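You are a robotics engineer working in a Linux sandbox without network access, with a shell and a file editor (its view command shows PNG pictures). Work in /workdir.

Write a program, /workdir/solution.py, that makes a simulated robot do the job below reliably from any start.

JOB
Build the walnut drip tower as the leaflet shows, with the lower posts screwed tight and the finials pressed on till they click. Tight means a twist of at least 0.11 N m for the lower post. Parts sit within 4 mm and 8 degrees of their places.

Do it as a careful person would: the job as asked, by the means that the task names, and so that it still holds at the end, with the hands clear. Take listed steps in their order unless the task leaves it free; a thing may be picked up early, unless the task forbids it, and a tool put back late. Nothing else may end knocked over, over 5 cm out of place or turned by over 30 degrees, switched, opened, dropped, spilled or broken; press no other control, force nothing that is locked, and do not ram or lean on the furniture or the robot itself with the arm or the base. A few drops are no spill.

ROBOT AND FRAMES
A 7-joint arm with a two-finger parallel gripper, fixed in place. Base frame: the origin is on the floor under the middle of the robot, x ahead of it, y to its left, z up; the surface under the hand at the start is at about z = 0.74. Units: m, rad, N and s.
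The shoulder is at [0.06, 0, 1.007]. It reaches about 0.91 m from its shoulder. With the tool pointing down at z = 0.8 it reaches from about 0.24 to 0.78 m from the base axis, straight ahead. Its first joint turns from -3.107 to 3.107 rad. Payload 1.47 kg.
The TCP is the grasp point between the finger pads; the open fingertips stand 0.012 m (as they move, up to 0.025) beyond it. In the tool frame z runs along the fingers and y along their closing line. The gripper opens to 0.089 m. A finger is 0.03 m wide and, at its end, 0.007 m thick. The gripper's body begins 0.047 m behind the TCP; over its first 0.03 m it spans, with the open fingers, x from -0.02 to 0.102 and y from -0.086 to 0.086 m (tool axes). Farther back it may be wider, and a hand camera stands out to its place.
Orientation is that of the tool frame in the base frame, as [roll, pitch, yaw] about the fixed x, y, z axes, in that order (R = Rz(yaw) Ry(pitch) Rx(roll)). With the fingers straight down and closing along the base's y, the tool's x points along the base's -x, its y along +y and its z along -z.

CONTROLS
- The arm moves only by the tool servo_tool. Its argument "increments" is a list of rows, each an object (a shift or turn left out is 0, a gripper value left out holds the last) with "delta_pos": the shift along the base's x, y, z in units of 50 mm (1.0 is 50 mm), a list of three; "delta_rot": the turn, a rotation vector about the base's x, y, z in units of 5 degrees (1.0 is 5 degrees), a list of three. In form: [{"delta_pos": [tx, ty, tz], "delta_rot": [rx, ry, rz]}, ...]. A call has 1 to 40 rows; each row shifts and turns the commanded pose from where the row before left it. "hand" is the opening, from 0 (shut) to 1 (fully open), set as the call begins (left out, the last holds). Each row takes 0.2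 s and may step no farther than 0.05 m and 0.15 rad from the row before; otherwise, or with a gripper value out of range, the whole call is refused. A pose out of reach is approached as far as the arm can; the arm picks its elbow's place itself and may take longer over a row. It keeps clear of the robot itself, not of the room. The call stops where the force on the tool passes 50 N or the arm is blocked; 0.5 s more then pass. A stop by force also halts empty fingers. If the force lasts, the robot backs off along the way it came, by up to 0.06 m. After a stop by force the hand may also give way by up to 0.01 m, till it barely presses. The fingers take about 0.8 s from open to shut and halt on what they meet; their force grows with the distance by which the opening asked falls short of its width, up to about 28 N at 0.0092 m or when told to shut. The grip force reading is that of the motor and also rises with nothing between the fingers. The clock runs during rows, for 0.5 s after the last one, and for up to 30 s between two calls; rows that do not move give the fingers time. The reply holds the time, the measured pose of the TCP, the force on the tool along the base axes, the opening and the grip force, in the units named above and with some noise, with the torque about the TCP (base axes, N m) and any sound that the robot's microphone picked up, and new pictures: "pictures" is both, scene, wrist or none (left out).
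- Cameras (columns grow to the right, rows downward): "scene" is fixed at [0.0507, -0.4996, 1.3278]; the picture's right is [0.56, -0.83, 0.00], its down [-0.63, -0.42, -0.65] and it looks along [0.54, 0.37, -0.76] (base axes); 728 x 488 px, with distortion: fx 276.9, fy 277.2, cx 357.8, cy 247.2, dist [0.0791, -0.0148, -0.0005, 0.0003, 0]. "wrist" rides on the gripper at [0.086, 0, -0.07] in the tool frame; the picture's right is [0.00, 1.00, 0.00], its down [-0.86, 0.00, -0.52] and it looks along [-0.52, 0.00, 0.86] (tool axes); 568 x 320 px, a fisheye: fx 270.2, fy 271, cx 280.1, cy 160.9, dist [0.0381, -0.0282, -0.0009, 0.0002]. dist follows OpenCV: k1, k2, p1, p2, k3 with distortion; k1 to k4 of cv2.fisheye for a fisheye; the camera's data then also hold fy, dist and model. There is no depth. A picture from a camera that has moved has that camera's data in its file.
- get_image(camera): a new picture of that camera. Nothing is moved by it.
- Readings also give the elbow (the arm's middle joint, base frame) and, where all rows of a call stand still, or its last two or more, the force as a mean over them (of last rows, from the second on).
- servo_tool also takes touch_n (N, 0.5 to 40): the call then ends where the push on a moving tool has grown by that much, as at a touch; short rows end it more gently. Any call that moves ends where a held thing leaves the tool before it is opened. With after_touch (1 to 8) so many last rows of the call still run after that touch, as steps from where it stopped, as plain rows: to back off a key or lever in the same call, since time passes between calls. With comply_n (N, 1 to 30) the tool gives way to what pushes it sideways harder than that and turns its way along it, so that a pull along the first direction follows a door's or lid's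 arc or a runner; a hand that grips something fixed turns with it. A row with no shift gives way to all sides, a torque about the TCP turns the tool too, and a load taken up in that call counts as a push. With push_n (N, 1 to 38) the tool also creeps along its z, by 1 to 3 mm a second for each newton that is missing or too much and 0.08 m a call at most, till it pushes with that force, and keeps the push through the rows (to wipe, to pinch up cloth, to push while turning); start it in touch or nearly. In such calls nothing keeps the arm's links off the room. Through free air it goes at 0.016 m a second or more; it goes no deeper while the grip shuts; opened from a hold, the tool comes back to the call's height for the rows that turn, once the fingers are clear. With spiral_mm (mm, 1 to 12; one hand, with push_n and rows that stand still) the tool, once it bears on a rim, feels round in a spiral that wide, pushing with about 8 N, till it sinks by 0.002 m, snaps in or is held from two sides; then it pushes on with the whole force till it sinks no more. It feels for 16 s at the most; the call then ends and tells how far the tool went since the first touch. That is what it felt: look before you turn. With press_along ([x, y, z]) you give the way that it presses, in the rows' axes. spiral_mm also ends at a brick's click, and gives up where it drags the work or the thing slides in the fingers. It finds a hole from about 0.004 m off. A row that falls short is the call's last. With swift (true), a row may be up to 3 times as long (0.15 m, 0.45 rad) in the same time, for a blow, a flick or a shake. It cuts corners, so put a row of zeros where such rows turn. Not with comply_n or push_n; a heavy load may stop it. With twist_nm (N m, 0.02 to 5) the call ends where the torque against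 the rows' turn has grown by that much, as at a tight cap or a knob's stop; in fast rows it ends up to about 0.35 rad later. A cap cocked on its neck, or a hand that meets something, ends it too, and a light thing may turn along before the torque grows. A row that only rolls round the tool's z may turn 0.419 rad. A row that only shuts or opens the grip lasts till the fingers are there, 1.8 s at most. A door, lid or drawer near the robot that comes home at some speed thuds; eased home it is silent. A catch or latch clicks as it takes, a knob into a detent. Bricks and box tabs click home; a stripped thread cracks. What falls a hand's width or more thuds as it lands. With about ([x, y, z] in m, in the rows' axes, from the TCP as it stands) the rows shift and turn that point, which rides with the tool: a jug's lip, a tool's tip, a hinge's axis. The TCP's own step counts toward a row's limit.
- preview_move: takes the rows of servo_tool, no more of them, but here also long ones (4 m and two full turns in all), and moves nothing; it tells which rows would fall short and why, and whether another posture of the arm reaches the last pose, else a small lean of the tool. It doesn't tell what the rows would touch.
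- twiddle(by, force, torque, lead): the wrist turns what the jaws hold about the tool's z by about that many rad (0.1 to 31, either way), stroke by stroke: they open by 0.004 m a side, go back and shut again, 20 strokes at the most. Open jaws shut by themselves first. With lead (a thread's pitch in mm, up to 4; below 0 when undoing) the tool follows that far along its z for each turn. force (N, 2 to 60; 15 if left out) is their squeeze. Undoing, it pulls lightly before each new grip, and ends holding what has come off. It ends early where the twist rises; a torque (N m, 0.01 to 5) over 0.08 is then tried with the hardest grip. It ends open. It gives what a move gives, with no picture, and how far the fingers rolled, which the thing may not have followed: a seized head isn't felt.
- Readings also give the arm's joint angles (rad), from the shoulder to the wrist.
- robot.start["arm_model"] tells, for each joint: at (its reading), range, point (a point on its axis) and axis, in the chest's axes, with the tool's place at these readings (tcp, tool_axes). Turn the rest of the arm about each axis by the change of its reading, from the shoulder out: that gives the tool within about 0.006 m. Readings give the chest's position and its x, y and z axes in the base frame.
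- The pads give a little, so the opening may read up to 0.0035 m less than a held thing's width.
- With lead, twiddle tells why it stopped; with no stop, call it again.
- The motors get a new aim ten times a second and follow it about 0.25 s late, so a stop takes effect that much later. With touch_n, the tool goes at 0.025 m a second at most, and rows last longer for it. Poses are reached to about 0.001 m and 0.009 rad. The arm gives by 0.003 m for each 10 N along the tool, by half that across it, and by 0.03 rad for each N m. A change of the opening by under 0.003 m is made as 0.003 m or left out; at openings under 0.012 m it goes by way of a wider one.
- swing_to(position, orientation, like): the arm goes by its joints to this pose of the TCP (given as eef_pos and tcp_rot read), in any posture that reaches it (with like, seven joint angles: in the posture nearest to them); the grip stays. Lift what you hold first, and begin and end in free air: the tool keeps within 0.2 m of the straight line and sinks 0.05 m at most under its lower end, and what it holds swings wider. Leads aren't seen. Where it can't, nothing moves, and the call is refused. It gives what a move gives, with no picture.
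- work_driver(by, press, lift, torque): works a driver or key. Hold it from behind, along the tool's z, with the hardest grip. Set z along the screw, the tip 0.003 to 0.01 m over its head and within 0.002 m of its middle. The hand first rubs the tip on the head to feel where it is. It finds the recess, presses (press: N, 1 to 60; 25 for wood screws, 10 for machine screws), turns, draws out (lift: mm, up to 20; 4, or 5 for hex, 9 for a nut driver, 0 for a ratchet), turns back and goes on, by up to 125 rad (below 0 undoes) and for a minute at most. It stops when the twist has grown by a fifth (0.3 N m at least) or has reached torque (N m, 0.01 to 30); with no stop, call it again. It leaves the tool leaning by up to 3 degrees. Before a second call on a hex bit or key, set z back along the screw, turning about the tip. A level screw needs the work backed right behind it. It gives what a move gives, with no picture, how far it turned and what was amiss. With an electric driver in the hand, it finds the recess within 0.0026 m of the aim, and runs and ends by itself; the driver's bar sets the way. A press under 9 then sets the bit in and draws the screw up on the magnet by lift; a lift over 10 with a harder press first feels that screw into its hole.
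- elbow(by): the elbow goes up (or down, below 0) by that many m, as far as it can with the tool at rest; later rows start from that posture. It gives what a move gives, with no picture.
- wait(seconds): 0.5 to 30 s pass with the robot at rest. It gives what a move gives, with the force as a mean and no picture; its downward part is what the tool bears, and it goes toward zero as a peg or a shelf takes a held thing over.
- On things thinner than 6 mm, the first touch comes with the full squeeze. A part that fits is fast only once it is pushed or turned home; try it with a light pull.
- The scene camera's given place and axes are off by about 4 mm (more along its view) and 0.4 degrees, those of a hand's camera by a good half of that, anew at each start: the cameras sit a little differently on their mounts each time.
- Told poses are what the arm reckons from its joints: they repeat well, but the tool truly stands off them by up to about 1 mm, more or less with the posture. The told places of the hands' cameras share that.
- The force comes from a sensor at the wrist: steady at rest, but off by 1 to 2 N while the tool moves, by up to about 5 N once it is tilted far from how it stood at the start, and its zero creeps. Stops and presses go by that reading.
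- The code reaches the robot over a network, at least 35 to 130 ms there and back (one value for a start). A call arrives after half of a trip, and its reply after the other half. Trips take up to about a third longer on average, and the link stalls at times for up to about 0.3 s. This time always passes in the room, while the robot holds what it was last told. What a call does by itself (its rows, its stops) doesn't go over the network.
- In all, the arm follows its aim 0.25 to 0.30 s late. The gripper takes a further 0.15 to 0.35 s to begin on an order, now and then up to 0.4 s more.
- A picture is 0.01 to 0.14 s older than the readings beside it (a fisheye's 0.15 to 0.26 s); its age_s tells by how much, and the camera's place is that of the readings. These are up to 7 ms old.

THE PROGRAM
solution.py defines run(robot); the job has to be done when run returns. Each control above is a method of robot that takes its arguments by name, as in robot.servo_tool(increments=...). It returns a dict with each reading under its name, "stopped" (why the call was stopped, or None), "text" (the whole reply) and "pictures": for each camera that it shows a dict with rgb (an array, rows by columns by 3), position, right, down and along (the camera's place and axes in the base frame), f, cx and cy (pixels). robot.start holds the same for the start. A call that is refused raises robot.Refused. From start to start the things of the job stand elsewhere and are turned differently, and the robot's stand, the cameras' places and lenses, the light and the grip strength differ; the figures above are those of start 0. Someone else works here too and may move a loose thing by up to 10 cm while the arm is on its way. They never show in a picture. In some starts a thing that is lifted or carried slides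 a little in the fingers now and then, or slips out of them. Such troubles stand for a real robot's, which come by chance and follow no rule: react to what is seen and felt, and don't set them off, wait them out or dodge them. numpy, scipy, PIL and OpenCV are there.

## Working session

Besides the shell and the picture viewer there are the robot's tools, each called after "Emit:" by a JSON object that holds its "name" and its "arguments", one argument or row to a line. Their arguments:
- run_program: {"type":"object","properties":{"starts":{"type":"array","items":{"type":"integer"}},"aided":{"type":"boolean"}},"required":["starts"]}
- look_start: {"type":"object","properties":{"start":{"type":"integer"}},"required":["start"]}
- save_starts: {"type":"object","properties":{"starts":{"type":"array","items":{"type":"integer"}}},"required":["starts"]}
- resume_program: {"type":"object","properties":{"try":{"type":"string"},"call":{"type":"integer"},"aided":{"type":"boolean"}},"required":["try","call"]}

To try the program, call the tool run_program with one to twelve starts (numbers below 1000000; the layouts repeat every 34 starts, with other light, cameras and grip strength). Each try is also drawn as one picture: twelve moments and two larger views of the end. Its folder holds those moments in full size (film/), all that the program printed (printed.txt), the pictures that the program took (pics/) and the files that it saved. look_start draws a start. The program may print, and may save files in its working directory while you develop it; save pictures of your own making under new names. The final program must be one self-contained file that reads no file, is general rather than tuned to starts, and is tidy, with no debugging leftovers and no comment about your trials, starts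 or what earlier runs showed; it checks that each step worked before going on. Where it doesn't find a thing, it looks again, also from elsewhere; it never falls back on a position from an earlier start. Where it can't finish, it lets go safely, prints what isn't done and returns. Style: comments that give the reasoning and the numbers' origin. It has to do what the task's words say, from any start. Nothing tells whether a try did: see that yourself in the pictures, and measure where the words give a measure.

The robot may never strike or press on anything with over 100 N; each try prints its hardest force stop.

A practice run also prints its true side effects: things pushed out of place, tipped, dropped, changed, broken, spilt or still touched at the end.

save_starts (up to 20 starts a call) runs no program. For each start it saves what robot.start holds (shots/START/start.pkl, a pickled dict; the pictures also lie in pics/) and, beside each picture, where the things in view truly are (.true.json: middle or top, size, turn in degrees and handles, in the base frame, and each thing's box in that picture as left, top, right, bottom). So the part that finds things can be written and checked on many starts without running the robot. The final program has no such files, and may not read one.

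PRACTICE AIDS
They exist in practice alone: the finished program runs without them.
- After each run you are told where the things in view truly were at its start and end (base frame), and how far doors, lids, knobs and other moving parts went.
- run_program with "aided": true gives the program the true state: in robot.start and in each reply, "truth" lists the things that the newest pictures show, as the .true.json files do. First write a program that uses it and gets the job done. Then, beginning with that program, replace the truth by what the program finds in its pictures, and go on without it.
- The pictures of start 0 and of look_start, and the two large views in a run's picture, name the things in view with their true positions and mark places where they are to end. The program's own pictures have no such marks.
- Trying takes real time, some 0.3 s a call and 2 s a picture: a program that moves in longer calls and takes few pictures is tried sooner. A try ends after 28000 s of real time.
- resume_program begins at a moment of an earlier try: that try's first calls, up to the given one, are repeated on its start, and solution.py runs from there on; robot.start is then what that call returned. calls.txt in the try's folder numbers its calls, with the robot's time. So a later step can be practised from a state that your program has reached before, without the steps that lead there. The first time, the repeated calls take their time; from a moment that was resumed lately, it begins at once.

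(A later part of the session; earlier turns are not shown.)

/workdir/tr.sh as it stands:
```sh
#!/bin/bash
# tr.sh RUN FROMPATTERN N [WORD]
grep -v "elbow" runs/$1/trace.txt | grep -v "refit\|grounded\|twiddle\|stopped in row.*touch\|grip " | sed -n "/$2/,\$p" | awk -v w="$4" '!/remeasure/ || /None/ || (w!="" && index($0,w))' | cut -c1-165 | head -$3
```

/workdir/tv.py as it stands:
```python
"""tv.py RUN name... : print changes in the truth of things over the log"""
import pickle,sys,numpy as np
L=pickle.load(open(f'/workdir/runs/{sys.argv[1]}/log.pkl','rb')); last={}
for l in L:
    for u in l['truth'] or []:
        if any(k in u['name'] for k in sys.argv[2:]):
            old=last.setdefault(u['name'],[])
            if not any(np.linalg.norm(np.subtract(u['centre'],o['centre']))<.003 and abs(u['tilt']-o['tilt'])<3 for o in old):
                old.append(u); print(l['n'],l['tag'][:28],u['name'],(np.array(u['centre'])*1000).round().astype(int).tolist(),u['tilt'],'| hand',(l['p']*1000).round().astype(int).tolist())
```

```bash
cd /workdir; cp -r src /tmp/src_bak5; ./tr.sh 028_start106 "==== step 11" 120 "shelf" | grep -v "close \|tracked"; grep -h "UNTANGLE\|SWING\|leant\|pop" runs/028_*/trace.txt | cut -c1-140 | awk '!/\[2 /' | head -30
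```

```text
[271 718] ==== step 11 upper post cpu 146 q3 -0.171
[271 718] plan upper post pick [0.  0.2 0.4] cost 0.0 0.04 at [605.   30.2 821.3] tilt 0
[280 733]   hold [-0.4  0.3 -0. ] [ 0.1 -0.1  0. ] w 0.02 err [-1.  -0.3  0.7] truetilt 0
[281 735]     servo_tool 1008.2 [-0.3 -0.2  0.4] stopped in row 4: the held thing left the tool
[282 737] PRINT Step 11: the upper post has slipped out of the fingers.
[282 737] hunt upper post [566.7  27.9 951.6] cpu 147
[288 745]   remeasure upper post 3 None
[297 796]   FOUND [497.9  16.5 756.8] tilt 90 r 0.57 err [-1.1 -0.5  0.8] truetilt 90 cpu 225
[297 796] ==== step 11 upper post cpu 226 q3 0.78
[297 796] plan upper post pick [ 3.7 -0.   0. ] cost 2.61 5.99 at [497.9  16.5 756.8] tilt 90
[307 816]   hold [-0.4  0.2 -0.1] [0.  0.1 0. ] w 0.02 err [-0.8 -0.   0.8] truetilt 90
[310 824]   hold [-0.1  0.  -0.1] [ 0.  -0.  -0.1] w 0.02 err [ 1.   0.6 -0.2] truetilt 1
[318 832]   NOT IN [ 0.5  0.5 27.3] [ 0.3 -0.7 -0.2] [ 43.4 -90.    0. ]
[319 833]   SLID [-0.   0.2  0.3] [-0.  -1.9  0. ] w 0.02 err [2.5 2.6 0.4] truetilt 1
[351 869]   NOT IN [-1.   1.2 28.5] [ 0.6 -0.8 -0.3] [ 43.4 -88.4  -0.1]
[352 871]   hold [ 0.3 -0.3  0.1] [-0.   0.   0.1] w 0.02 err [ 2.2  3.  -0.3] truetilt 1
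[446 982]   inserted [ 2.3  2.1 -0.3] [ 2.5 -0.   0.1] [ 43.4 -88.1   0. ]
[450 988]   remeasure upper post 2 None
[458 1002] placed upper post [ 0.   0.9 -0. ] tilt 0.1 err [-0.5 -0.5  0.4] truetilt 0
[458 1002] ==== step 12 shelf cpu 234 q3 0.213
[458 1002] plan shelf pick [-90.1   0.2  -0.1] cost 0.0 0.21 at [ 510.8 -425.1  759.8] tilt 0
[463 1014]   remeasure shelf 2 [ 0.5 -0.3 -1.4] tilt 0.5 r 0.79 z 753.4
[463 1014]   remeasure shelf 1 [-0.  -0.   0.1] tilt 0.4 r 0.76 z 753.6
[468 1022]   hold [ 0.   0.4 -0.5] [-0.   0.5  0.1] w 0.058 err [-1.  -0.1  0.6] truetilt 0
[471 1030]   hold [ 0.1  0.5 -0.5] [-0.   0.5 -0.1] w 0.058 err [-0.1 -0.2  1.2] truetilt 0
[479 1038]   NOT IN [ 0.9  0.8 22.6] [ 0.  -1.  -1.3] [-68.4  -0.6  -0.2]
[480 1040]   hold [ 0.   0.7 -0.3] [-0.   1.1 -0.1] w 0.058 err [-0.9 -0.5  0.4] truetilt 1
[512 1078]   NOT IN [-1.   2.  21.6] [ 0.3 -1.5 -1.2] [-68.6  -1.   -0.2]
[513 1080]   SLID [0.7 0.7 2.2] [-0.1  6.4 -0.1] w 0.058 err [-0.9 -1.1  0.5] truetilt 5
[613 1195]   NOT IN [-1.1  2.2 22.8] [ 0.6 -1.3 -0.7] [-68.2  -6.9   0.3]
[614 1196]   hold [-0.3  0.1 -0.4] [-0.  -0.2  0. ] w 0.058 err [-0.8 -0.6  1. ] truetilt 0
[614 1196] PRINT Step 12: the shelf doesn't go into its place.
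[618 1202] PRINT Step 12: the shelf was left where it was.
[618 1202] hunt shelf [ 526.7 -152.2 1043.7] cpu 241
[624 1211]   remeasure shelf 3 [ 3.  -2.5  1.6] tilt 1.0 r 0.26 z 1019.7
[659 1297]   remeasure shelf 11 None
[659 1297]   FOUND [ 526.7 -151.  1043.2] tilt 0 r 0.45 err [-0.3  0.   0.2] truetilt 0 cpu 297
[659 1297] ==== step 12 shelf cpu 298 q3 0.532
[659 1297] plan shelf pick [-68.1  -0.1  -0. ] cost 0.0 0.77 at [ 526.7 -151.  1043.2] tilt 0
[667 1342]   remeasure shelf 2 [ 0.3 -0.9  0.9] tilt 0.9 r 0.73 z 1039.1
[667 1342]   remeasure shelf 1 [-0.1 -0.  -0.2] tilt 0.7 r 0.69 z 1038.9
[672 1350]   hold [0.3 0.4 0.1] [ 0.  -0.1 -0. ] w 0.058 err [-0.3 -1.   0.5] truetilt 1
[674 1353]   hold [ 0.   0.8 -0. ] [ 0.  -0.2 -0. ] w 0.058 err [-0.2 -0.6  1.4] truetilt 0
[682 1361]   NOT IN [-0.1  0.8 22. ] [ 0.6 -1.5 -0.6] [-68.2   0.1  -0.2]
[683 1363]   hold [-0.1  0.6  0.1] [ 0.  -0.2 -0. ] w 0.058 err [-0.5 -1.   1.5] truetilt 0
[715 1399]   NOT IN [-0.6  1.7 22.4] [ 0.7 -1.5 -0.8] [-68.1  -0.2  -0.1]
[716 1400]   hold [-0.1  0.6  0.3] [ 0.  -0.2 -0.1] w 0.058 err [-0.5 -0.3  0.3] truetilt 0
[816 1516]   NOT IN [-1.5  2.5 23.2] [ 1.  -1.3 -0.4] [-68.    0.4  -0.4]
[817 1518]   hold [-0.3  0.3 -0.2] [ 0.  -0.2 -0. ] w 0.058 err [-0.4 -1.   0.4] truetilt 0
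[817 1518] PRINT Step 12: the shelf doesn't go into its place.
[821 1524] PRINT Step 12: the shelf was left where it was.
[821 1524] hunt shelf [ 526.7 -150.  1044. ] cpu 301
[828 1534]   remeasure shelf 3 [ 2.8 -0.7  2.2] tilt 1.7 r 0.26 z 1020.3
[865 1621]   remeasure shelf 11 None
[865 1621]   FOUND [ 526.3 -149.4 1043.2] tilt 0 r 0.45 err [-0.7 -0.4  0.2] truetilt 0 cpu 355
[865 1621] ==== step 12 shelf cpu 356 q3 0.483
[865 1621] plan shelf pick [112.1   0.2   0. ] cost 0.3 0.95 at [ 526.3 -149.4 1043.2] tilt 0
[870 1661]   remeasure shelf 2 [-0.2  0.2  1.6] tilt 0.4 r 0.68 z 1039.8
[870 1661]   remeasure shelf 1 [-0.  -0.  -0.4] tilt 0.6 r 0.63 z 1039.4
[875 1669]   hold [-0.2 -0.7  0.5] [ 0.1  0.1 -0. ] w 0.058 err [-0.4  0.8  1.2] truetilt 0
[877 1676]   UNTANGLE [ 527.5 -153.4 1073.9] [0.89, 0.16, -1.3]
[879 1681]     SWING q [0.97, 0.01, -1.3] None
[880 1684]   UNTANGLE [ 527.3 -153.2 1073.9] [0.88, 0.15, -1.29]
[882 1688]     SWING q [0.94, 0.02, -1.28] None
[884 1692]   hold [0.5 0.8 2.5] [0.  0.2 0. ] w 0.058 err [ 0.1 -1.2  2. ] truetilt 0
[892 1700]   NOT IN [ 0.2  0.  22.6] [ 1.1 -1.6 -0.5] [-68.4  -0.2   0. ]
[893 1702]   hold [0.6 0.6 2.2] [-0.   0.2 -0. ] w 0.058 err [ 0.2 -1.2  1.3] truetilt 0
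[925 1736]   NOT IN [-0.5  2.1 22.1] [ 1.3 -1.6  0.3] [-68.4  -0.   -0.1]
[926 1738]   hold [0.3 0.8 2. ] [-0.  -0.1 -0.1] w 0.058 err [-0.1 -0.5  1.7] truetilt 0
[1026 1850]   NOT IN [-2.   2.6 22.1] [ 1.6 -1.3 -0.3] [-68.3   0.1  -0.2]
[1027 1852]   hold [0.3 0.8 1.7] [-0.  -0.1 -0. ] w 0.058 err [-0.4 -0.5  1.5] truetilt 0
[1027 1852] PRINT Step 12: the shelf doesn't go into its place.
[1027 1852]   set down at tilt 0
[1031 1860]   hold [-0.6  0.5  2.1] [-0.1  0.1 -0.1] w 0.058 err [ 0.3 -0.6  1.3] truetilt 0
[1035 1868]   remeasure shelf 1 [-1.   0.6  1. ] tilt 0.4 r 0.78 z 747.0
[1035 1868] ==== step 12 shelf cpu 363 q3 -0.195
[1035 1868] plan shelf pick [ 0.  -0.2 -0.3] cost 0.86 1.28 at [481.  192.6 752. ] tilt 0
[1039 1875]   remeasure shelf 2 [ 0.   0.3 -0.2] tilt 0.5 r 0.81 z 746.7
[1039 1875]   remeasure shelf 1 [0.  0.  0.2] tilt 0.4 r 0.78 z 746.9
[1044 1882]   hold [ 0.   0.6 -0.3] [-0.1  0.   0.1] w 0.058 err [-0.2 -1.3  0.8] truetilt 0
[1047 1890]   SLID [-0.   0.6  3.3] [-0.1 -3.4 -0. ] w 0.058 err [ 0.1 -0.3  1.1] truetilt 3
[1053 1898]   inserted [-0.5  0.3  1.8] [ 1.7 -1.1  1.6] [-68.3   3.4   0. ]
[1057 1903]   remeasure shelf 2 [ 0.1 -0.3  0.8] tilt 0.7 r 0.75 z 1018.9
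[1057 1903]   remeasure shelf 2 [ 0.1 -0.3  0.8] tilt 0.7 r 0.75 z 1018.9
[1057 1903] placed shelf [-0.5  0.4 -0. ] tilt 0.3 err [-0.1 -0.7  0.1] truetilt 0
[1057 1903] ==== step 13 finial cpu 368 q3 -0.55
[1057 1903] plan finial pick [-37.5  32.2   0.2] cost 2.28 3.16 at [ 703.5 -546.   752.4] tilt 0
[1068 1923]   hold [-0.1  0.2 -0.1] [-0.  -0.1 -0. ] w 0.0208 
[1073 1933]   hold [-0.4  0.3 -0.3] [-0.   0.1 -0. ] w 0.0208 
[1078 1938]   inserted [ 0.4 -0.7  1.2] [ 1.3 -0.6  4. ] [-24.6  32.4  -0.1]
[1084 1950] ==== step 14 finial cpu 372 q3 -0.38
[1084 1950] plan finial pick [-82.5  24.3   0.7] cost 1.82 2.7 at [ 563.5 -604.7  751.9] tilt 1
[1096 1973]   hold [-0.2  0.2 -0.1] [ 0. -0. -0.] w 0.0208 
[1100 1983]   SLID [-0.5  0.3 -1.7] [ 0.  -3.7 -0. ] w 0.0208 
[1105 1988]   inserted [ 1.3 -0.3  2.7] [ 1.2 -0.7  6.9] [-9.8 28.2  0.1]
[1111 2001] ==== step 15 seat ring cpu 380 q3 0.222
[1111 2001] plan seat ring pick [-52.5  -0.6  -0.6] cost 0.0 0.07 at [ 433.3 -354.7  755.2] tilt 1
[1121 2019]   hold [ 0.4  0.3 -0.5] [-0.2 -0.3 -0. ] w 0.0152 err [-0.3 -1.1  0.4] truetilt 0
[1124 2026]   hold [ 0.3  0.4 -0.6] [-0.2 -0.1 -0. ] w 0.0152 err [ 0.9 -0.5  0.9] truetilt 0
[1129 2031]   inserted [0.3 0.1 1.2] [ 1.6 -0.9  4.8] [-17.1   0.3   0.3]
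[1133 2037] placed seat ring [-0.4 -0.1 -0. ] tilt 0.5 err [ 0.4 -0.2  0.1] truetilt 0
[1133 2037] ==== step 16 drip valve cpu 385 q3 0.208
[1133 2037] plan drip valve pick [-60.    0.9  -0.5] cost 0.3 0.34 at [ 413.8 -576.2  771.3] tilt 1
[1143 2056]   hold [-0.5  0.6 -0.1] [ 0.1 -0.1  0. ] w 0.048 err [-0.4 -0.3  0.5] truetilt 0
[1146 2065]   hold [-1.1  0.7 -0.1] [ 0.  -0.2  0. ] w 0.048 err [-0.3 -0.3  0.5] truetilt 0
[1151 2072]   inserted [ 0.1 -0.2  0.3] [ 1.8 -0.7  3.4] [-16.9   0.1  -0.2]
[1155 2078] placed drip valve [-0.6 -0.2 -0. ] tilt 0.1 err [-0.8 -0.2  0.2] truetilt 0
[1155 2078] ==== step 17 water glass cpu 391 q3 0.091
[1155 2078] plan water glass pick [37.5  0.2  0.5] cost 0.0 0.04 at [340.3 212.3 794.9] tilt 1
[1166 2097]   hold [-0.7  0.2 -0.8] [-0.2 -0.5 -0. ] w 0.0592 err [-0.3 -0.6  1.3] truetilt 0
[1169 2105]   hold [-0.3  0.5 -0.4] [-0.1 -0.6 -0. ] w 0.0592 err [-0.8  0.   1.1] truetilt 0
[1174 2111]   inserted [0.3 0.1 1.1] [ 1.7 -0.8  4.7] [-16.9   0.5   0. ]
[877 1676]   UNTANGLE [ 527.5 -153.4 1073.9] [0.89, 0.16, -1.3]
[879 1681]     SWING q [0.97, 0.01, -1.3] None
[880 1684]   UNTANGLE [ 527.3 -153.2 1073.9] [0.88, 0.15, -1.29]
[882 1688]     SWING q [0.94, 0.02, -1.28] None
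[14 26]   UNTANGLE [ 620.7  -48.9 1044.9] [-1.39, -0.25, 1.23]
[16 30]     SWING q [-1.24, 0.0, 1.16] None
```

```bash
cd /workdir; python3 tv.py 028_start106 "upper post" "shelf" | tail -32
```

```text
5 visit<survey<take_stock<<mod upper post [606, 85, 820] 0 | hand [298, -510, 1046]
5 visit<survey<take_stock<<mod tower shelf [594, -425, 758] 0 | hand [298, -510, 1046]
5 visit<survey<take_stock<<mod upper post [606, 30, 820] 0 | hand [298, -510, 1046]
5 visit<survey<take_stock<<mod tower shelf [512, -425, 758] 0 | hand [298, -510, 1046]
141 take<mount<<module><_run_cod tower shelf [594, -425, 793] 0 | hand [594, -426, 808]
144 mount<<module><_run_code<_ru tower shelf [530, -158, 931] 0 | hand [530, -159, 947]
153 set_in<mount<<module><_run_c tower shelf [531, -160, 935] 0 | hand [530, -161, 950]
165 let_go<mount<<module><_run_c tower shelf [530, -158, 885] 0 | hand [530, -158, 928]
259 take<mount<<module><_run_cod upper post [606, 85, 854] 0 | hand [605, 85, 912]
262 mount<<module><_run_code<_ru upper post [556, -227, 1002] 0 | hand [555, -226, 1059]
269 let_go<mount<<module><_run_c upper post [556, -226, 964] 0 | hand [554, -227, 1079]
280 take<mount<<module><_run_cod upper post [606, 30, 855] 0 | hand [606, 30, 912]
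284 visit<look_round<hunt<recove upper post [499, 17, 756] 90 | hand [505, -60, 1015]
307 take<mount<<module><_run_cod upper post [498, 16, 791] 90 | hand [551, 20, 813]
310 mount<<module><_run_code<_ru upper post [503, -92, 1002] 1 | hand [518, -78, 947]
352 set_in<mount<<module><_run_c upper post [500, -93, 1004] 1 | hand [516, -77, 950]
448 let_go<mount<<module><_run_c upper post [504, -91, 964] 0 | hand [543, -54, 913]
468 take<mount<<module><_run_cod tower shelf [512, -425, 793] 0 | hand [511, -425, 807]
471 mount<<module><_run_code<_ru tower shelf [530, -159, 1055] 0 | hand [530, -159, 1070]
480 set_in<mount<<module><_run_c tower shelf [531, -156, 1057] 1 | hand [531, -156, 1071]
513 set_in<mount<<module><_run_c tower shelf [529, -153, 1054] 5 | hand [529, -154, 1071]
614 set_in<mount<<module><_run_c tower shelf [528, -151, 1057] 0 | hand [528, -153, 1074]
618 let_go<free_hand<<module><_r tower shelf [527, -151, 1043] 0 | hand [529, -156, 1086]
672 take<mount<<module><_run_cod tower shelf [527, -151, 1092] 1 | hand [527, -152, 1107]
884 mount<<module><_run_code<_ru tower shelf [527, -153, 1052] 0 | hand [528, -153, 1074]
1031 set_down<free_hand<<module>< tower shelf [481, 193, 774] 0 | hand [482, 193, 795]
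1035 let_go<set_down<free_hand<<m tower shelf [481, 194, 751] 0 | hand [481, 193, 796]
1044 take<mount<<module><_run_cod tower shelf [481, 193, 786] 0 | hand [472, 192, 805]
1055 let_go<mount<<module><_run_c tower shelf [530, -158, 1023] 0 | hand [526, -145, 1069]
```

```bash
cd /workdir; ls; wc -l src/*; ls runs | tail -15
```

```text
dd.py
dev_hooks.py
dev_survey.py
dv.py
ed.py
fix006.pkl
fix008.pkl
geo.py
glass_true.pkl
kin0.py
lib0.py
m1.py
m2.py
mk.py
mont.py
ov.py
pics
pv.py
refine.py
runs
rz.py
shots
showlog.py
solution.py
src
src_v1
start0
stock
t_close.py
t_core.py
t_dry.py
t_find.py
t_hold.py
t_holder.py
t_hunt.py
t_lie.py
t_plan.py
t_rebin.py
t_rec.py
t_route.py
t_rz.py
t_side.py
t_stock.py
t_up.py
tab.py
tab2.py
tr.sh
tv.py
v
    95 src/10_geom.py
   207 src/20_shapes.py
   318 src/30_arm.py
   262 src/40_sight.py
   263 src/50_find.py
   148 src/60_plan.py
   858 src/70_job.py
  2151 total
025_start98
026_start81
027_start81
028_start101
028_start103
028_start105
028_start106
028_start108
028_start111
028_start112
028_start114
028_start116
028_start117
028_start73
028_start90
```

```bash
cd /workdir; sed -n 1,300p src/70_job.py
```

```text
# ------------------------------------------------------------------ the job

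# The leaflet's steps, in mm. side: which post the part sits on. seat: the height
# of its foot over the table. entry: how much higher it stands when it rests on
# the rim of its mate. hover: from how much higher it can come in sideways.
# mate: the part that centres it, as an index into the tower (0 is the base).
Step = namedtuple("Step", "shape side seat entry hover mate")
STEPS = [Step(LOWER_POST, -1, 18, 10, 25, 0), Step(LOWER_POST, 1, 18, 10, 25, 0),
         Step(CARAFE, 0, 18, 2.5, 25, 0), Step(COVER, 0, 110, 8, 24, 3),
         Step(SHELF, 0, 140, 35, 48, 0), Step(RING, 0, 142, 8, 26, 5),
         Step(BREW_GLASS, 0, 134, 13, 36, 6), Step(FILTER, 0, 162, 66, 80, 7),
         Step(DISH, 0, 222, 6, 22, 7),
         Step(UPPER_POST, -1, 150, 25, 38, 1), Step(UPPER_POST, 1, 150, 25, 38, 2),
         Step(SHELF, 0, 278, 20, 33, 0),
         Step(FINIAL, -1, 288, 10, 24, 10), Step(FINIAL, 1, 288, 10, 24, 11),
         Step(RING, 0, 280, 8, 26, 12), Step(VALVE, 0, 256, 14, 52, 15),
         Step(WATER_GLASS, 0, 285, 18, 31, 16), Step(LID, 0, 374, 7, 20, 17)]

# The parts that are easiest to tell come first, and then rule out their places for the others.
LISTING = [[SHELF], [RING], [LID], [COVER], [DISH], [FILTER], [LOWER_POST], [UPPER_POST], [VALVE], [FINIAL],
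           [CARAFE, WATER_GLASS, BREW_GLASS]]
SUPPORTS = {LOWER_POST: COLLAR, UPPER_POST: COLLAR, SHELF: RIBS}
# The tilts, in degrees, at which a part that has fallen over comes to rest.
ANY_TILT = tuple(range(0, 181, 20))
RESTING_TILTS = {LOWER_POST: (0, 14, 66, 78, 90, 102, 114), UPPER_POST: (0, 14, 66, 78, 90, 102, 114),
                 CARAFE: (0, 18, 90, 105, 120, 180), COVER: ANY_TILT, SHELF: (0,), RING: ANY_TILT, DISH: ANY_TILT, LID: ANY_TILT,
                 FILTER: (0, 20, 40, 70, 90, 108, 126, 145), FINIAL: (0, 60, 90, 120, 180), VALVE: (40, 62, 80, 100, 125, 180),
                 BREW_GLASS: (20, 46, 62, 77, 90, 105, 180), WATER_GLASS: (20, 46, 62, 77, 90, 105, 180)}
# The tilts at which a part may be let go on a free spot, the most useful first: from up to
# 80 degrees a disc falls flat on its foot. Last come those at which it is merely moved.
DISC_RESTS = (0, 40, 60, 72, 80, 180)
RELEASE_TILTS = {LOWER_POST: (0, 90), UPPER_POST: (0, 90), CARAFE: (0, 20, 90, 120, 180), SHELF: (0,),
                 COVER: DISC_RESTS, RING: DISC_RESTS, DISH: DISC_RESTS, LID: (0, 40, 60, 72, 80, 110, 143),
                 FILTER: (0, 25, 45, 108), FINIAL: (0, 18, 90, 110, 135, 180), VALVE: (0, 61, 80, 100, 180),
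                 BREW_GLASS: (0, 90, 75, 110, 180), WATER_GLASS: (0, 90, 75, 110, 180)}
UPRIGHT_POST = Thing(LOWER_POST, grasps(LOWER_POST)[0].hand.inverse())      # as the hand holds it for screwing


def least_rating(shape):
    """Below this a fit is taken for chance; glass shows weakly at best."""
    return 0.15 if shape.colour == "glass" else 0.25


def sure(thing):
    """Whether a fit to close pictures is beyond doubt; the thin, shiny parts show fewer edges than the others."""
    thin = thing.shape in (LOWER_POST, UPPER_POST, FILTER, VALVE)
    return thing.rating > (0.23 if thing.shape.colour == "glass" else 0.38 if thin else 0.45)


def squash(shape, grasp):
    """How far a grasp squeezes a part. Taken across, the rubber ring would fold in shut fingers; 12 mm give 2 N."""
    return 12 * MM * (shape is RING and grasp.width > 0.025)


def overlap(a, b):
    """Whether two things would have to pass through each other, or one lies in the other's hollow."""
    apart = a.middle - b.middle
    return (np.linalg.norm(apart) < min(a.shape.radius, b.shape.radius, 0.03) and abs(apart[2]) < 0.4 * (a.shape.height + b.shape.height)
            or min(a.distance(b.pose.apply(b.shape.core)).min(), b.distance(a.pose.apply(a.shape.core)).min()) < -3 * MM)


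def camera_pose(eye, yaw, slant=0.0):
    """The hand's pose that has its camera at eye, looking down, or back toward the hand by slant."""
    pose = hand_pose([0, 0, 0], yaw, LENS_TILT - slant)
    return pose.shifted(eye - pose.apply(LENS.p))


class Builder:
    def __init__(self, robot):
        self.robot, self.arm, self.room, self.camera = robot, Arm(robot), Room(), Camera()
        self.held = None            # the part in the hand, with its pose in the tool frame as last seen
        self.grasp = None           # how it was taken, or how it has sat since it last slid
        self.trays = []
        self.lost = []              # the parts that have to be looked for, where they were last
        self.misses = []            # where parts were reached for in vain

    # ---- moving and looking

    def balls(self, width=None):
        balls = padded_balls(*(round(w, 4) for w in (self.arm.width, width) if w is not None))
        if not self.held:
            return balls
        # A part that is barely held may swing.
        return np.vstack([balls, skin_balls(self.held) + [0, 0, 0, 0.02 * np.isinf(self.grasp.cost)]])

    def view(self):
        return View(self.camera, self.arm.reply["pictures"]["wrist"], self.arm.pose, self.arm.width)

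    def move(self, poses, **options):
        """Follow poses, watching the part in the hand. True if nothing stopped the arm."""
        through = self.arm.follow(poses, **options)
        if self.held and (not through or self.arm.width < self.grasp.width - 4 * MM):
            # Fingers that have lost their part need a moment to shut.
            self.arm.read(self.robot.wait(seconds=1.0))
        if self.held and self.arm.width < 3 * MM:
            lost, self.held = self.carried(), None
            raise Lost(f"the {lost.shape.name} has slipped out of the fingers", lost)
        if self.held and self.arm.width < self.grasp.width - 4 * MM:
            self.follow_fall()
            raise Trouble(f"the {self.held.shape.name} has slipped and is barely held")
        return through

    def follow_fall(self):
        """The fingers have caught a falling part by a narrower place, such as a post's pin: find how it hangs now."""
        shape, balls = self.held.shape, hand_balls(self.arm.width + 4 * MM)
        poses = (self.arm.pose.inverse() @ self.carried().pose.raised(-fall) for fall in np.arange(0, 0.2, MM))
        pose = next(pose for pose in poses if (shape.distance(pose.local(balls[:, :3])) - balls[:, 3]).min() > 0)
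        self.held, self.grasp = Thing(shape, pose), self.grasp._replace(hand=pose.inverse(), width=self.arm.width, cost=np.inf)
        self.check_hold(self.rise(0.035))

    def feel(self, goal, force=5, step=0.003):
        """Go straight and slowly toward a pose, until something is touched. True if nothing was."""
        return self.move(line(self.arm.aim, goal, step), touch_n=force)

    def travel(self, goal, width):
        """Go to a pose by a free way, in stretches short enough to keep the elbow in check. True if it was reached."""
        way = self.arm.aim, goal, self.balls(width)
        legs = self.held and self.room.route(*way, laden=True) or self.room.route(*way)
        if not legs:
            if self.room.gap([self.arm.aim], self.balls()) < 0.005:
                self.feel(self.arm.aim.raised(0.025))
            raise Trouble("there is no free way for the arm")
        poses = [pose for leg in legs for pose in arc(*leg, 0.035 if self.held else 0.045)]
        # The elbow strays by up to 2 cm a row.
        rooms = self.room.elbow_room(postures(poses))
        while poses:
            rows = next((rows for rows in (12, 8, 5) if rooms[:rows].min() > rows * 0.02), 3)
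            stretch, poses, rooms = poses[:rows], poses[rows:], rooms[rows:]
            if not self.move([*line(self.arm.aim, stretch[0], 0.048), *stretch[1:]], rest=2, width=width):
                return False
            self.arm.lift_elbow()
        return np.linalg.norm(self.arm.pose.p - goal.p) < 0.01

    def untangle(self, width):
        """Wound up, the arm reckons its pose up to 4 mm wrong and soon meets a joint's stop.

        It unwinds high up and 0.42 m out, where the upper arm stands upright and the hand hardly moves.
        """
        spots = (from_polar([outward(self.arm.pose.p) + aside, 0.42, height, 0, 0, 0])
                 for aside in (0, -0.3, 0.3, -0.6, 0.6) for height in (1.25, 1.32))
        spot = next((spot for spot in spots if self.room.gap([spot], self.balls(width)) > 0.049), None)
        if spot and (self.travel(spot, width) or self.room.gap([self.arm.pose], self.balls()) > 0.049):
            self.arm.unwind(spot)

    def go(self, goal, width=None):
        """Go to a pose, arrive there in the posture that is planned with, and take a picture."""
        for _ in range(3):
            if self.arm.wound:
                self.untangle(width)
            arrived = self.travel(goal, width)
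            if not self.arm.wound:
                break
        if not arrived:
            raise Stopped("the arm was stopped on its way")
        self.move(line(self.arm.aim, goal, 0.02), rest=1, look=True)
        return self.view()

    def visit(self, options, width=None, gap=0.012):
        """A picture from the first of some poses that the arm can get to with room to spare: a list of one or none."""
        balls = self.balls(width)
        free = (pose for pose in options if postures([pose]).spare[0] > 0.006 and self.room.gap([pose], balls) > gap)
        for pose in islice(free, 4):
            if self.room.route(self.arm.aim, pose, balls):
                with suppress(Stopped):
                    return [self.go(pose, width)]
        return []

    def side_view(self, hand, width=None):
        """A picture from beside a pose of the hand, to go with one from that pose."""
        options = [backed(hand, back).shifted(hand.R[:, 1] * side) for side in (0.07, -0.07) for back in (0.02, 0.06)]
        return self.visit(sorted(options, key=lambda pose: np.linalg.norm(pose.p - self.arm.pose.p)), width, 0.018)

    @contextmanager
    def minding(self, thing):
        """Keep clear of a thing for a while, whether or not it is really there."""
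        self.room.doubtful.append(thing)
        try:
            yield
        finally:
            self.room.doubtful.remove(thing)

    def others(self, *things):
        return [thing for thing in self.room.things if thing not in things]

    def floor(self, spot):
        """The height of the table or the tray at a place."""
        return TABLE + TRAY.FLOOR * any(TRAY.beyond(tray.pose.local(spot)) < 0 for tray in self.trays)

    # ---- taking stock

    def survey(self, offset=0.0):
        """Pictures of the whole table from above, along a zigzag of places round the robot."""
        stations = list(zip((np.arange(-65, 86, 15) + offset) * DEG, (0.60, 0.33) * 6))
        views = []
        for angle, radius in stations[::-1] if outward(self.arm.pose.p) > 10 * DEG else stations:
            views += self.visit([camera_pose(SHOULDER * [1, 1, 0] + heading(angle) * radius + UP * z, angle)
                                 for z in (1.15, 1.22, 1.30)], 0.0, 0.04)
        return views

    def take_stock(self):
        # Until the table has been seen, the hand keeps above the tallest parts, the posts.
        overhead = Thing(Board("scene camera", (120, 120, 200), [], None),
                         Pose(self.robot.start["pictures"]["scene"]["position"]).raised(-0.05))
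        self.room.fixtures = [overhead, Thing(Board("unseen", (1600, 2000, 190), [], None), Pose([1.0, 0, TABLE]))]
        self.arm.shift(UP * max(0.0, 1.10 - self.arm.pose.p[2]), 0.045, width=0.0)
        self.arm.unwind(from_polar([outward(self.arm.pose.p), 0.36, 1.12, 0, 0.2, 0]))
        views = self.survey()
        pixels = np.vstack([view.rgb[view.clear > 0][::20] for view in views])
        green = (pixels[:, 1] > 1.08 * pixels[:, 0]) & (pixels[:, 1] > 1.05 * pixels[:, 2]) & (pixels[:, 1] > 60)
        self.camera.gain = TABLE_GREEN / np.median(pixels[green], 0)
        chart = Chart(views)
        self.room.table = chart.table_top()
        self.trays = chart.trays(self.room.table)
        found = self.candidates(BASE, views, chart, ())
        if not found:
            raise Trouble("the base is nowhere to be seen")
        base = found[0]
        # Behind the table stands a higher bench with the leaflet, so the hand keeps this side of the far edge.
        far = self.room.table.pose.R[:, 0] * np.sign(self.room.table.pose.R[:, 0] @ self.room.table.pose.p)
        bench = Thing(Board("bench", (400, 3000, 650), [], None), self.room.table.pose.shifted(far * (self.room.table.shape.half[0] + 0.21)))
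        self.room.bins = chart.clutter(self.room.table, self.trays + [base])
        self.room.fixtures = [overhead, bench] + self.trays + self.room.bins
        self.room.tower = [base]
        self.calibrate(views)
        for tray in self.trays:
            self.refit_tray(tray, views, 0.005, (6, 4, 3, 2, 1.5))
        for shapes in LISTING:
            self.list_standing(shapes, views, chart)
        for shape in sum(LISTING, []):
            # A part that isn't known could be knocked over, so it is looked for before anything else is done.
            for _ in range(self.missing(shape)):
                self.adopt(self.comb(self.track_down(shape, views)))
        self.list_supports(views, chart)

    def list_supports(self, views, chart):
        """Add the collars and ribs under posts and shelves, and the holders: empty, or else with their parts in them."""
        standing = [thing for thing in self.room.loose if thing.pose.tilt < 20 * DEG]
        supports = [self.beneath(thing, SUPPORTS[thing.shape]) for thing in standing if thing.shape in SUPPORTS]
        for shape, holder in HOLDERS.items():
            found = self.candidates(holder, views, chart, (), 0.3) + [thing for thing in standing if thing.shape is shape]
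            supports += [self.beneath(thing, holder) for thing in found if self.floor(thing.middle) > TABLE
                         and all(np.linalg.norm((thing.middle - old.middle)[:2]) > 0.03 for old in supports)][:1]
        self.room.fixtures += supports

    def beneath(self, thing, shape):
        return Thing(shape, Pose([*thing.pose.p[:2], self.floor(thing.pose.p)], turn(UP * thing.pose.yaw)))

    def refit_tray(self, tray, views, spread, reaches):
        tray.place(fit([tray], views, [spread, spread, 0, 0, 0, 4 * spread], self.others(tray), reaches)[0][0].pose)

    def calibrate(self, views):
        """Find how the camera sits on its mount, from pictures of the base all round."""
        base = self.room.tower[0]
        views = best_views(views, base.middle, 4)
        for yaw, z in ((-2.0, 1.0), (-1.4, 0.935), (0.2, 0.935), (2.0, 0.935)):
            views += self.visit([hand_pose([*base.pose.p[:2], z], outward(base.pose.p) + yaw)], 0.0)
        base = Thing(BASE, Pose([*base.pose.p[:2], TABLE], turn(UP * base.pose.yaw)))
        self.room.tower, _ = fit([base], views, [0.005, 0.005, 0.0003, 0, 0, 0.05], mount=[0.003] * 3 + [0.005] * 3,
                                 reaches=(8, 6, 4, 3, 2, 1.5, 1.2, 1.2))

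    def candidates(self, shape, views, chart, tilts, least=None, near=None, share=0.35):
        """Things of a shape that the pictures show and that are not known yet, the surest first."""
        def possible(thing):
            return (self.room.table.distance(thing.middle) < -5 * MM and not any(overlap(thing, old) for old in known)
                    and not any(box.distance(thing.middle * [1, 1, 0] + UP * (TABLE + 0.05)) < -0.03 for box in self.room.bins))

        known = self.room.loose + self.room.tower
        # The shelves lie 7 mm above their tray, and a part that was dropped may lie on the base or a shelf.
        spots = [np.r_[spot[:2], self.floor(spot) + 0.005 * (shape is SHELF)]
                 for spot in chart.spots(shape.colour, bool(tilts), self.room.table, share)]
        spots += [board.pose.apply([x, y, board.shape.height]) for board in self.room.tower if not board.shape.round
                  for x in TILE * np.arange(-1.5, 2) for y in (-TILE, 0, TILE) if abs(y) < board.shape.half[1]]
        spots = [spot for spot in spots if near is None or np.linalg.norm((spot - near)[:2]) < 0.2]
        found = []
        for thing in search(shape, views, spots, tilts, self.room.things, possible):
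            if thing.rating > (least or least_rating(shape)) and not any(overlap(thing, old) for old in found):
                found.append(thing)
        return found

    def missing(self, shape):
        return sum(step.shape is shape for step in STEPS) - sum(thing.shape is shape for thing in self.room.things)

    def list_standing(self, shapes, views, chart):
        """Add the parts of some shapes that clearly stand upright."""
        found = [thing for shape in shapes for thing in self.candidates(shape, views, chart, (), 0.33)]
        for thing in sorted(found, key=lambda thing: -thing.rating):
            if self.missing(thing.shape) > 0 and not any(overlap(thing, old) for old in self.room.loose):
                self.room.loose.append(thing)

    def adopt(self, thing):
        """Take a fit for a loose part, unless it is mere chance. Reaching for it will tell."""
        if thing.rating > 0.8 * least_rating(thing.shape):
            self.room.loose.append(thing)
        return thing in self.room.loose

    def look_round(self, point):
        """Pictures of a place from above it, to the left, nearer the robot and to the right."""
        views, toward = [], outward(point)
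```

```bash
cd /workdir; sed -n 300,580p src/70_job.py
```

```text
        views, toward = [], outward(point)
        # The hand is on the robot's side of the camera, and needs room there.
        middle = SHOULDER + heading(toward) * np.clip(np.linalg.norm((point - SHOULDER)[:2]), 0.42, 0.75)
        for side in (-1.9, np.pi, 1.9):
            eye = (middle + heading(toward + side) * 0.09) * [1, 1, 0]
            back = np.clip(np.arctan2((eye - point) @ heading(toward), 0.3), 0, LENS_TILT)
            options = [camera_pose(eye + UP * z, toward, back + slant)
                       for z in (1.04, 1.12, 1.2, 1.28, 1.36) for slant in (0, -0.3) if z > point[2] + 0.15]
            views += self.visit(options, 0.0, 0.03)
        return views

    def look_close(self, thing):
        """Slanting pictures of a thing from three sides, as near as there is room."""
        views = []
        for side in (-2.0, 0.0, 2.0):
            hands = [(hand_pose([0, 0, 0], outward(thing.middle) + side + spin, lean), distance)
                     for distance, lean, spin in product((0.19, 0.23, 0.28), (-0.2, 0.1, 0.45, 0.8), (0, 0.5, -0.5))]
            with self.minding(thing):
                views += self.visit([hand.shifted(thing.middle - (hand @ LENS).apply(UP * distance))
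                                     for hand, distance in hands], 0.0, 0.02)
        return views

    def track_down(self, shape, views, last=None):
        """What is most like a missing part in some pictures, as a close look shows it; its rating may be 0.

        With last, the part as it was last known, only its surroundings are searched.
        """
        def tempered(thing, factor=1.0):
            misses = sum(old.shape is shape and np.linalg.norm(old.middle - thing.middle) < 0.015 for old in self.misses)
            return Thing(shape, thing.pose, thing.rating * factor * 0.8 ** misses)

        chart, near = Chart(views), last and last.middle
        # Seen from several sides, a standing part covers no one place of the table in all pictures.
        found = self.candidates(shape, views, chart, (), near=near, share=0.15)
        found += self.candidates(shape, views, chart, RESTING_TILTS[shape], near=near)
        found += filter(None, [self.remeasure(Thing(shape, self.seat(self.step)), views)] * (self.step.shape is shape))
        found = sorted(map(tempered, found), key=lambda thing: -thing.rating)
        found[1:1] = [last] if last in self.room.doubtful else []
        checked = [Thing(shape, Pose([0, 0, 0]))]
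        while found and len(checked) <= 3 and not sure(checked[-1]):
            alike = [thing for thing in found if overlap(thing, found[0])]
            found = [thing for thing in found if thing not in alike]
            close = self.look_close(alike[0])
            fits = [polish(thing, close + views * (len(close) < 2), self.others()) for thing in alike]
            checked.append(tempered(max(fits, key=lambda thing: thing.rating), 1.0 if len(close) > 1 else 0.7))
        return max(checked, key=lambda thing: thing.rating)

    def hunt(self, last):
        """Look for a part that isn't where it was: round that place, and then all over the table."""
        views = self.look_round(last.middle)
        # A part that fell may have hit others.
        for thing in self.room.loose * (bool(views) and last not in self.room.doubtful):
            if (np.linalg.norm((thing.middle - last.middle)[:2]) < 0.16 and best_views(views, thing.middle, 1)
                    and not self.remeasure(thing, views)):
                self.room.loose.remove(thing)
                self.room.doubtful.append(thing)
                self.lost.append(thing)
        return self.comb(self.track_down(last.shape, views, last))

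    def recover(self):
        """Look for the first of the lost parts. True if it was found beyond doubt."""
        last = self.lost[0]
        found = self.hunt(last)
        self.lost.remove(last)
        if last in self.room.doubtful:
            self.room.doubtful.remove(last)
        return self.adopt(found) and sure(found)

    def comb(self, found):
        """Unless what was found is beyond doubt, see whether new pictures of the whole table show something better."""
        if sure(found):
            return found
        return max(found, self.track_down(found.shape, self.survey(CHANCE.uniform(3, 12))), key=lambda thing: thing.rating)

    # ---- taking a part

    def remeasure(self, thing, views):
        """A known thing as new pictures show it, or None if it is no longer there."""
        if not views:
            return None
        others = self.others(thing)
        near = lattice(0.003, 0.001)
        guess = Thing(thing.shape, thing.pose.shifted(near[match(thing, views, near).argmax()]))
        lean = 0.02 if np.sin(thing.pose.tilt) < 0.1 else 0.1
        (guess,), _ = fit([guess], views, [0.003, 0.003, 0.002, lean, lean, lean], others, (6, 4))
        guess = settle(guess, views, others, 0.002, lean)
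        return guess if guess.rating > least_rating(thing.shape) else None

    def grounded(self, thing, views):
        """A thing that rests on the table or a tray is known better by that than by the pictures."""
        floor = self.floor(thing.middle)
        skin = thing.pose.apply(thing.shape.skin)
        lowest = skin[skin[:, 2].argmin()]
        if thing.pose.tilt > 3 * DEG and abs(self.floor(lowest) - lowest[2]) < 2.5 * MM:
            return Thing(thing.shape, thing.pose.raised(self.floor(lowest) - lowest[2]))
        if thing.pose.tilt > 3 * DEG or abs(thing.pose.p[2] - floor) > 4 * MM:
            return thing
        upright = Thing(thing.shape, Pose([*thing.middle[:2], floor], turn(UP * thing.pose.yaw)))
        return fit([upright], views, [0.002, 0.002, 0.0003, 0.004, 0.004, 0.02], self.others(thing))[0][0]

    def over_base(self, thing):
        skin = self.room.tower[0].pose.local(thing.pose.apply(thing.shape.skin))
        return (abs(skin[:, :2]) < BASE.half[:2]).all(1).any()

    def lift_for(self, thing):
        """How far a thing has to rise to be clear of its holder or seat, and of low neighbours."""
        hovers = [step.hover * MM for step in STEPS if step.shape is thing.shape and self.over_base(thing)]
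        return max(hovers + [0.055 if thing.shape is VALVE else 0.035])

    def plan(self, thing, places, hover):
        for options in (grasps, spare_grasps):
            plan = plan_move(self.room, self.arm.aim, thing, self.lift_for(thing), places, hover, options(thing.shape))
            if plan:
                return plan
        return None

    def grip(self, plan):
        """Look at a loose thing from close by, and close the fingers on it."""
        thing, grasp, shape = plan.thing, plan.grasp, plan.thing.shape
        approach = backed(plan.pick @ grasp.hand, grasp.back)
        views = self.side_view(approach, grasp.opening) + [self.go(approach, grasp.opening)]
        seen = self.remeasure(thing, views)
        self.room.loose.remove(thing)
        if not seen or not self.remeasure(seen, views[-1:]):
            self.misses.append(thing)
            raise Lost(f"the {shape.name} isn't where it was", thing)
        seen = self.grounded(seen, views)
        for tray in self.trays:
            if abs(TRAY.beyond(tray.pose.local(seen.middle))) < shape.radius + 0.025:
                self.refit_tray(tray, views, 0.001, (3, 2, 1.5))
        hand = respun(shape, seen.pose, plan.pick) @ grasp.hand
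        if self.room.gap([hand], grasp.balls) < -0.5 * MM:
            self.room.loose.append(seen)
            raise Trouble(f"the {shape.name} needs another grasp")
        self.arm.straight(backed(hand, grasp.back - 0.005), rest=1)
        if self.feel(backed(hand, 0.006), 6, 0.005):
            self.feel(hand, 6)
        squeeze = squash(shape, grasp)
        if np.linalg.norm(self.arm.pose.p - hand.p) < 3 * MM:
            self.arm.grip(grasp.width - squeeze if squeeze else 0.0)
        self.grasp = grasp
        # The pads give by up to 3 mm; a wider reading means that they hold something else as well.
        if not -3 * MM < self.arm.width + squeeze - grasp.width < 1.5 * MM + squeeze:
            self.misses.append(seen)
            self.let_go()
            raise Lost(f"the fingers have missed the {shape.name}", seen)
        # The pads centre and straighten the part along their closing line.
        self.held = Thing(shape, grasp.hand.inverse().shifted((hand.p - self.arm.pose.p) @ hand.R * [1, 0, 1]))
        self.grasp = grasp._replace(hand=self.held.pose.inverse(), width=grasp.width - squeeze)

    def take(self, plan):
        self.grip(plan)
        self.check_hold(self.rise(self.lift_for(plan.thing)))

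    def rise(self, height):
        """Go straight up, and take a picture there."""
        if not self.move(line(self.arm.aim, self.arm.aim.raised(height), 0.012), rest=3, look=True):
            raise Trouble("the arm was stopped as it rose")
        return self.view()

    def carried(self):
        return Thing(self.held.shape, self.arm.pose @ self.held.pose)

    def check_hold(self, view):
        """Measure how the part sits in the fingers, unless they squash it out of shape. True if it has slid."""
        if squash(self.held.shape, self.grasp):
            return False
        pose, slid = measure_hold(view, Thing(self.held.shape, self.grasp.hand.inverse()))
        self.held = Thing(self.held.shape, pose)
        if slid:
            self.grasp = self.grasp._replace(hand=pose.inverse())
        return slid

    def let_go(self):
        """Open the fingers and draw the hand back, with a picture from there."""
        self.held = None
        self.arm.grip(self.grasp.opening)
        self.arm.straight(backed(self.arm.aim, self.grasp.back), 0.015, rest=3, look=True)
        return self.view()

    # ---- setting a part down

    def carry(self, places, hover, grasp):
        """Carry the held part to just over the place that suits the hand best; returns the picture from there."""
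        for _ in range(3):
            best = best_hold(self.room, places, self.grasp, hover, []) or best_hold(self.room, places, grasp, hover, [])
            if not best:
                break
            view = self.go(best[1].raised(hover) @ self.held.pose.inverse())
            # After a small slide, lining up will do.
            self.check_hold(view)
            if angle_between(self.carried().pose.axis, best[1].axis) < 4 * DEG:
                return best[1], view
        raise Trouble(f"the {self.held.shape.name} sits too askew in the fingers")

    def insert(self, seat, entry, slack, push, tries):
        """Lower the held part onto its seat; where it lands on the rim, try again a little to each side.

        It is seated once it stands less than slack too high. Returns whether it is.
        """
        over = respun(self.held.shape, seat, self.carried().pose).raised(entry + 2.5 * MM) @ self.held.pose.inverse()
        # The readings of these short steps steady the aim.
        if not all(self.feel(over.raised(height), step=0.005) for height in (0.006, 0.004, 0.002, 0)):
            return False
        around = [heading(a + r) * r * MM for r in (0.9, 1.8, 2.7) for a in np.arange(0, 6.2, 1.05 / r ** 0.5)]
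        for aside in around[:tries]:
            self.feel(self.arm.aim.raised(-entry - 4.5 * MM), push)
            if self.carried().pose.p[2] < seat.p[2] + slack:
                return True
            self.move(line(self.arm.aim, self.arm.aim.raised(max(over.p[2] - self.arm.aim.p[2], 0)), 0.004), rest=1)
            if not self.feel(over.shifted(aside)):
                break
        return False

    def set_in(self, locate, entry, slack, push, hover, view):
        """Insert the held part where locate finds its seat in a picture; if it won't go, look again and try longer."""
        for tries in (1, 7, 24):
            seat = locate(view)
            if self.insert(seat, entry, slack, push, tries):
                return
            view = self.rise(max(seat.p[2] + hover - self.carried().pose.p[2], 0.012))
            self.check_hold(view)
        raise Trouble(f"the {self.held.shape.name} doesn't go into its place")

    def clearance(self, spots, ignore):
        """How far spots are from the nearest thing, and from the nearest thing or rim of a tray."""
        low = spots * [1, 1, 0] + UP * (TABLE + 0.015)
        room = np.min([other.distance(low) for other in self.others(ignore, *self.trays)], 0)
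        return room, np.min([abs(TRAY.beyond(tray.pose.local(low))) for tray in self.trays] + [room], 0)

    def free_spots(self, ignore=None):
        """A few places well within reach that have the most room round them; a tray's rim stops what rolls."""
        grid = product(*(np.arange(0.06 - half, half - 0.06, 0.015) for half in self.room.table.shape.half[:2]), [0])
        spots = np.array([[*point[:2], self.floor(point)] for point in self.room.table.pose.apply(list(grid))])
        room, rims = self.clearance(spots, ignore)
        merit = (np.minimum(room, 0.1) - 2 * np.maximum(0.06 - rims, 0) + 0.02 * (spots[:, 2] > TABLE)
                 - 0.2 * abs(np.linalg.norm((spots - SHOULDER)[:, :2], axis=1) - 0.5)
                 - 0.04 * np.linalg.norm(spots - (ignore or self.carried()).middle, axis=1))
        chosen = []
        for spot in spots[np.argsort(-merit)]:
            if len(chosen) < 3 and all(np.linalg.norm(spot - old) > 0.08 for old in chosen):
                chosen.append(spot)
        return chosen

    def rests(self, shape, ignore=None):
        """Sets of poses in which a part may be left on a free spot, the most useful first."""
        def clear(thing):
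            skin = thing.pose.apply(shape.skin) + UP * 0.003
            return all(other.distance(skin).min() > 0.002 for other in self.others(ignore))

        spots = self.free_spots(ignore)
        for tilt in RELEASE_TILTS[shape]:
            yaws = np.arange(0, 6.2, 30 * DEG) if tilt % 180 or not shape.round else [0]
            things = filter(clear, (resting(shape, tilt * DEG, yaw, spot) for spot in spots for yaw in yaws))
            places = [pose for thing in things for pose in spins(shape, thing.pose, rolls=[0])]
            if places:
                yield places

    def set_down(self, places):
        """Leave the held part at one of some free places, and see how it has settled."""
        shape = self.held.shape
        place, _ = self.carry(places, 0.025, self.grasp)
        self.feel(self.arm.aim.raised(-0.035), 4)
        seen = self.remeasure(Thing(shape, place), [self.let_go()])
        if place.tilt > 8 * DEG or not seen:
            self.rise(0.04)
            raise Lost(f"the {shape.name} was laid down to be taken anew", Thing(shape, place))
        self.room.loose.append(seen)

    def put_aside(self, thing):
        """Move a part to a free spot, if it can be reached."""
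        for places in self.rests(thing.shape, thing):
            plan = self.plan(thing, places, 0.025)
            if plan:
                self.take(plan)
                self.set_down(places)
                return True
        return False

    def nudge(self, thing):
        """With the shut fingertips, push a part that is hemmed in 3 cm toward open room. True if that can be done."""
```

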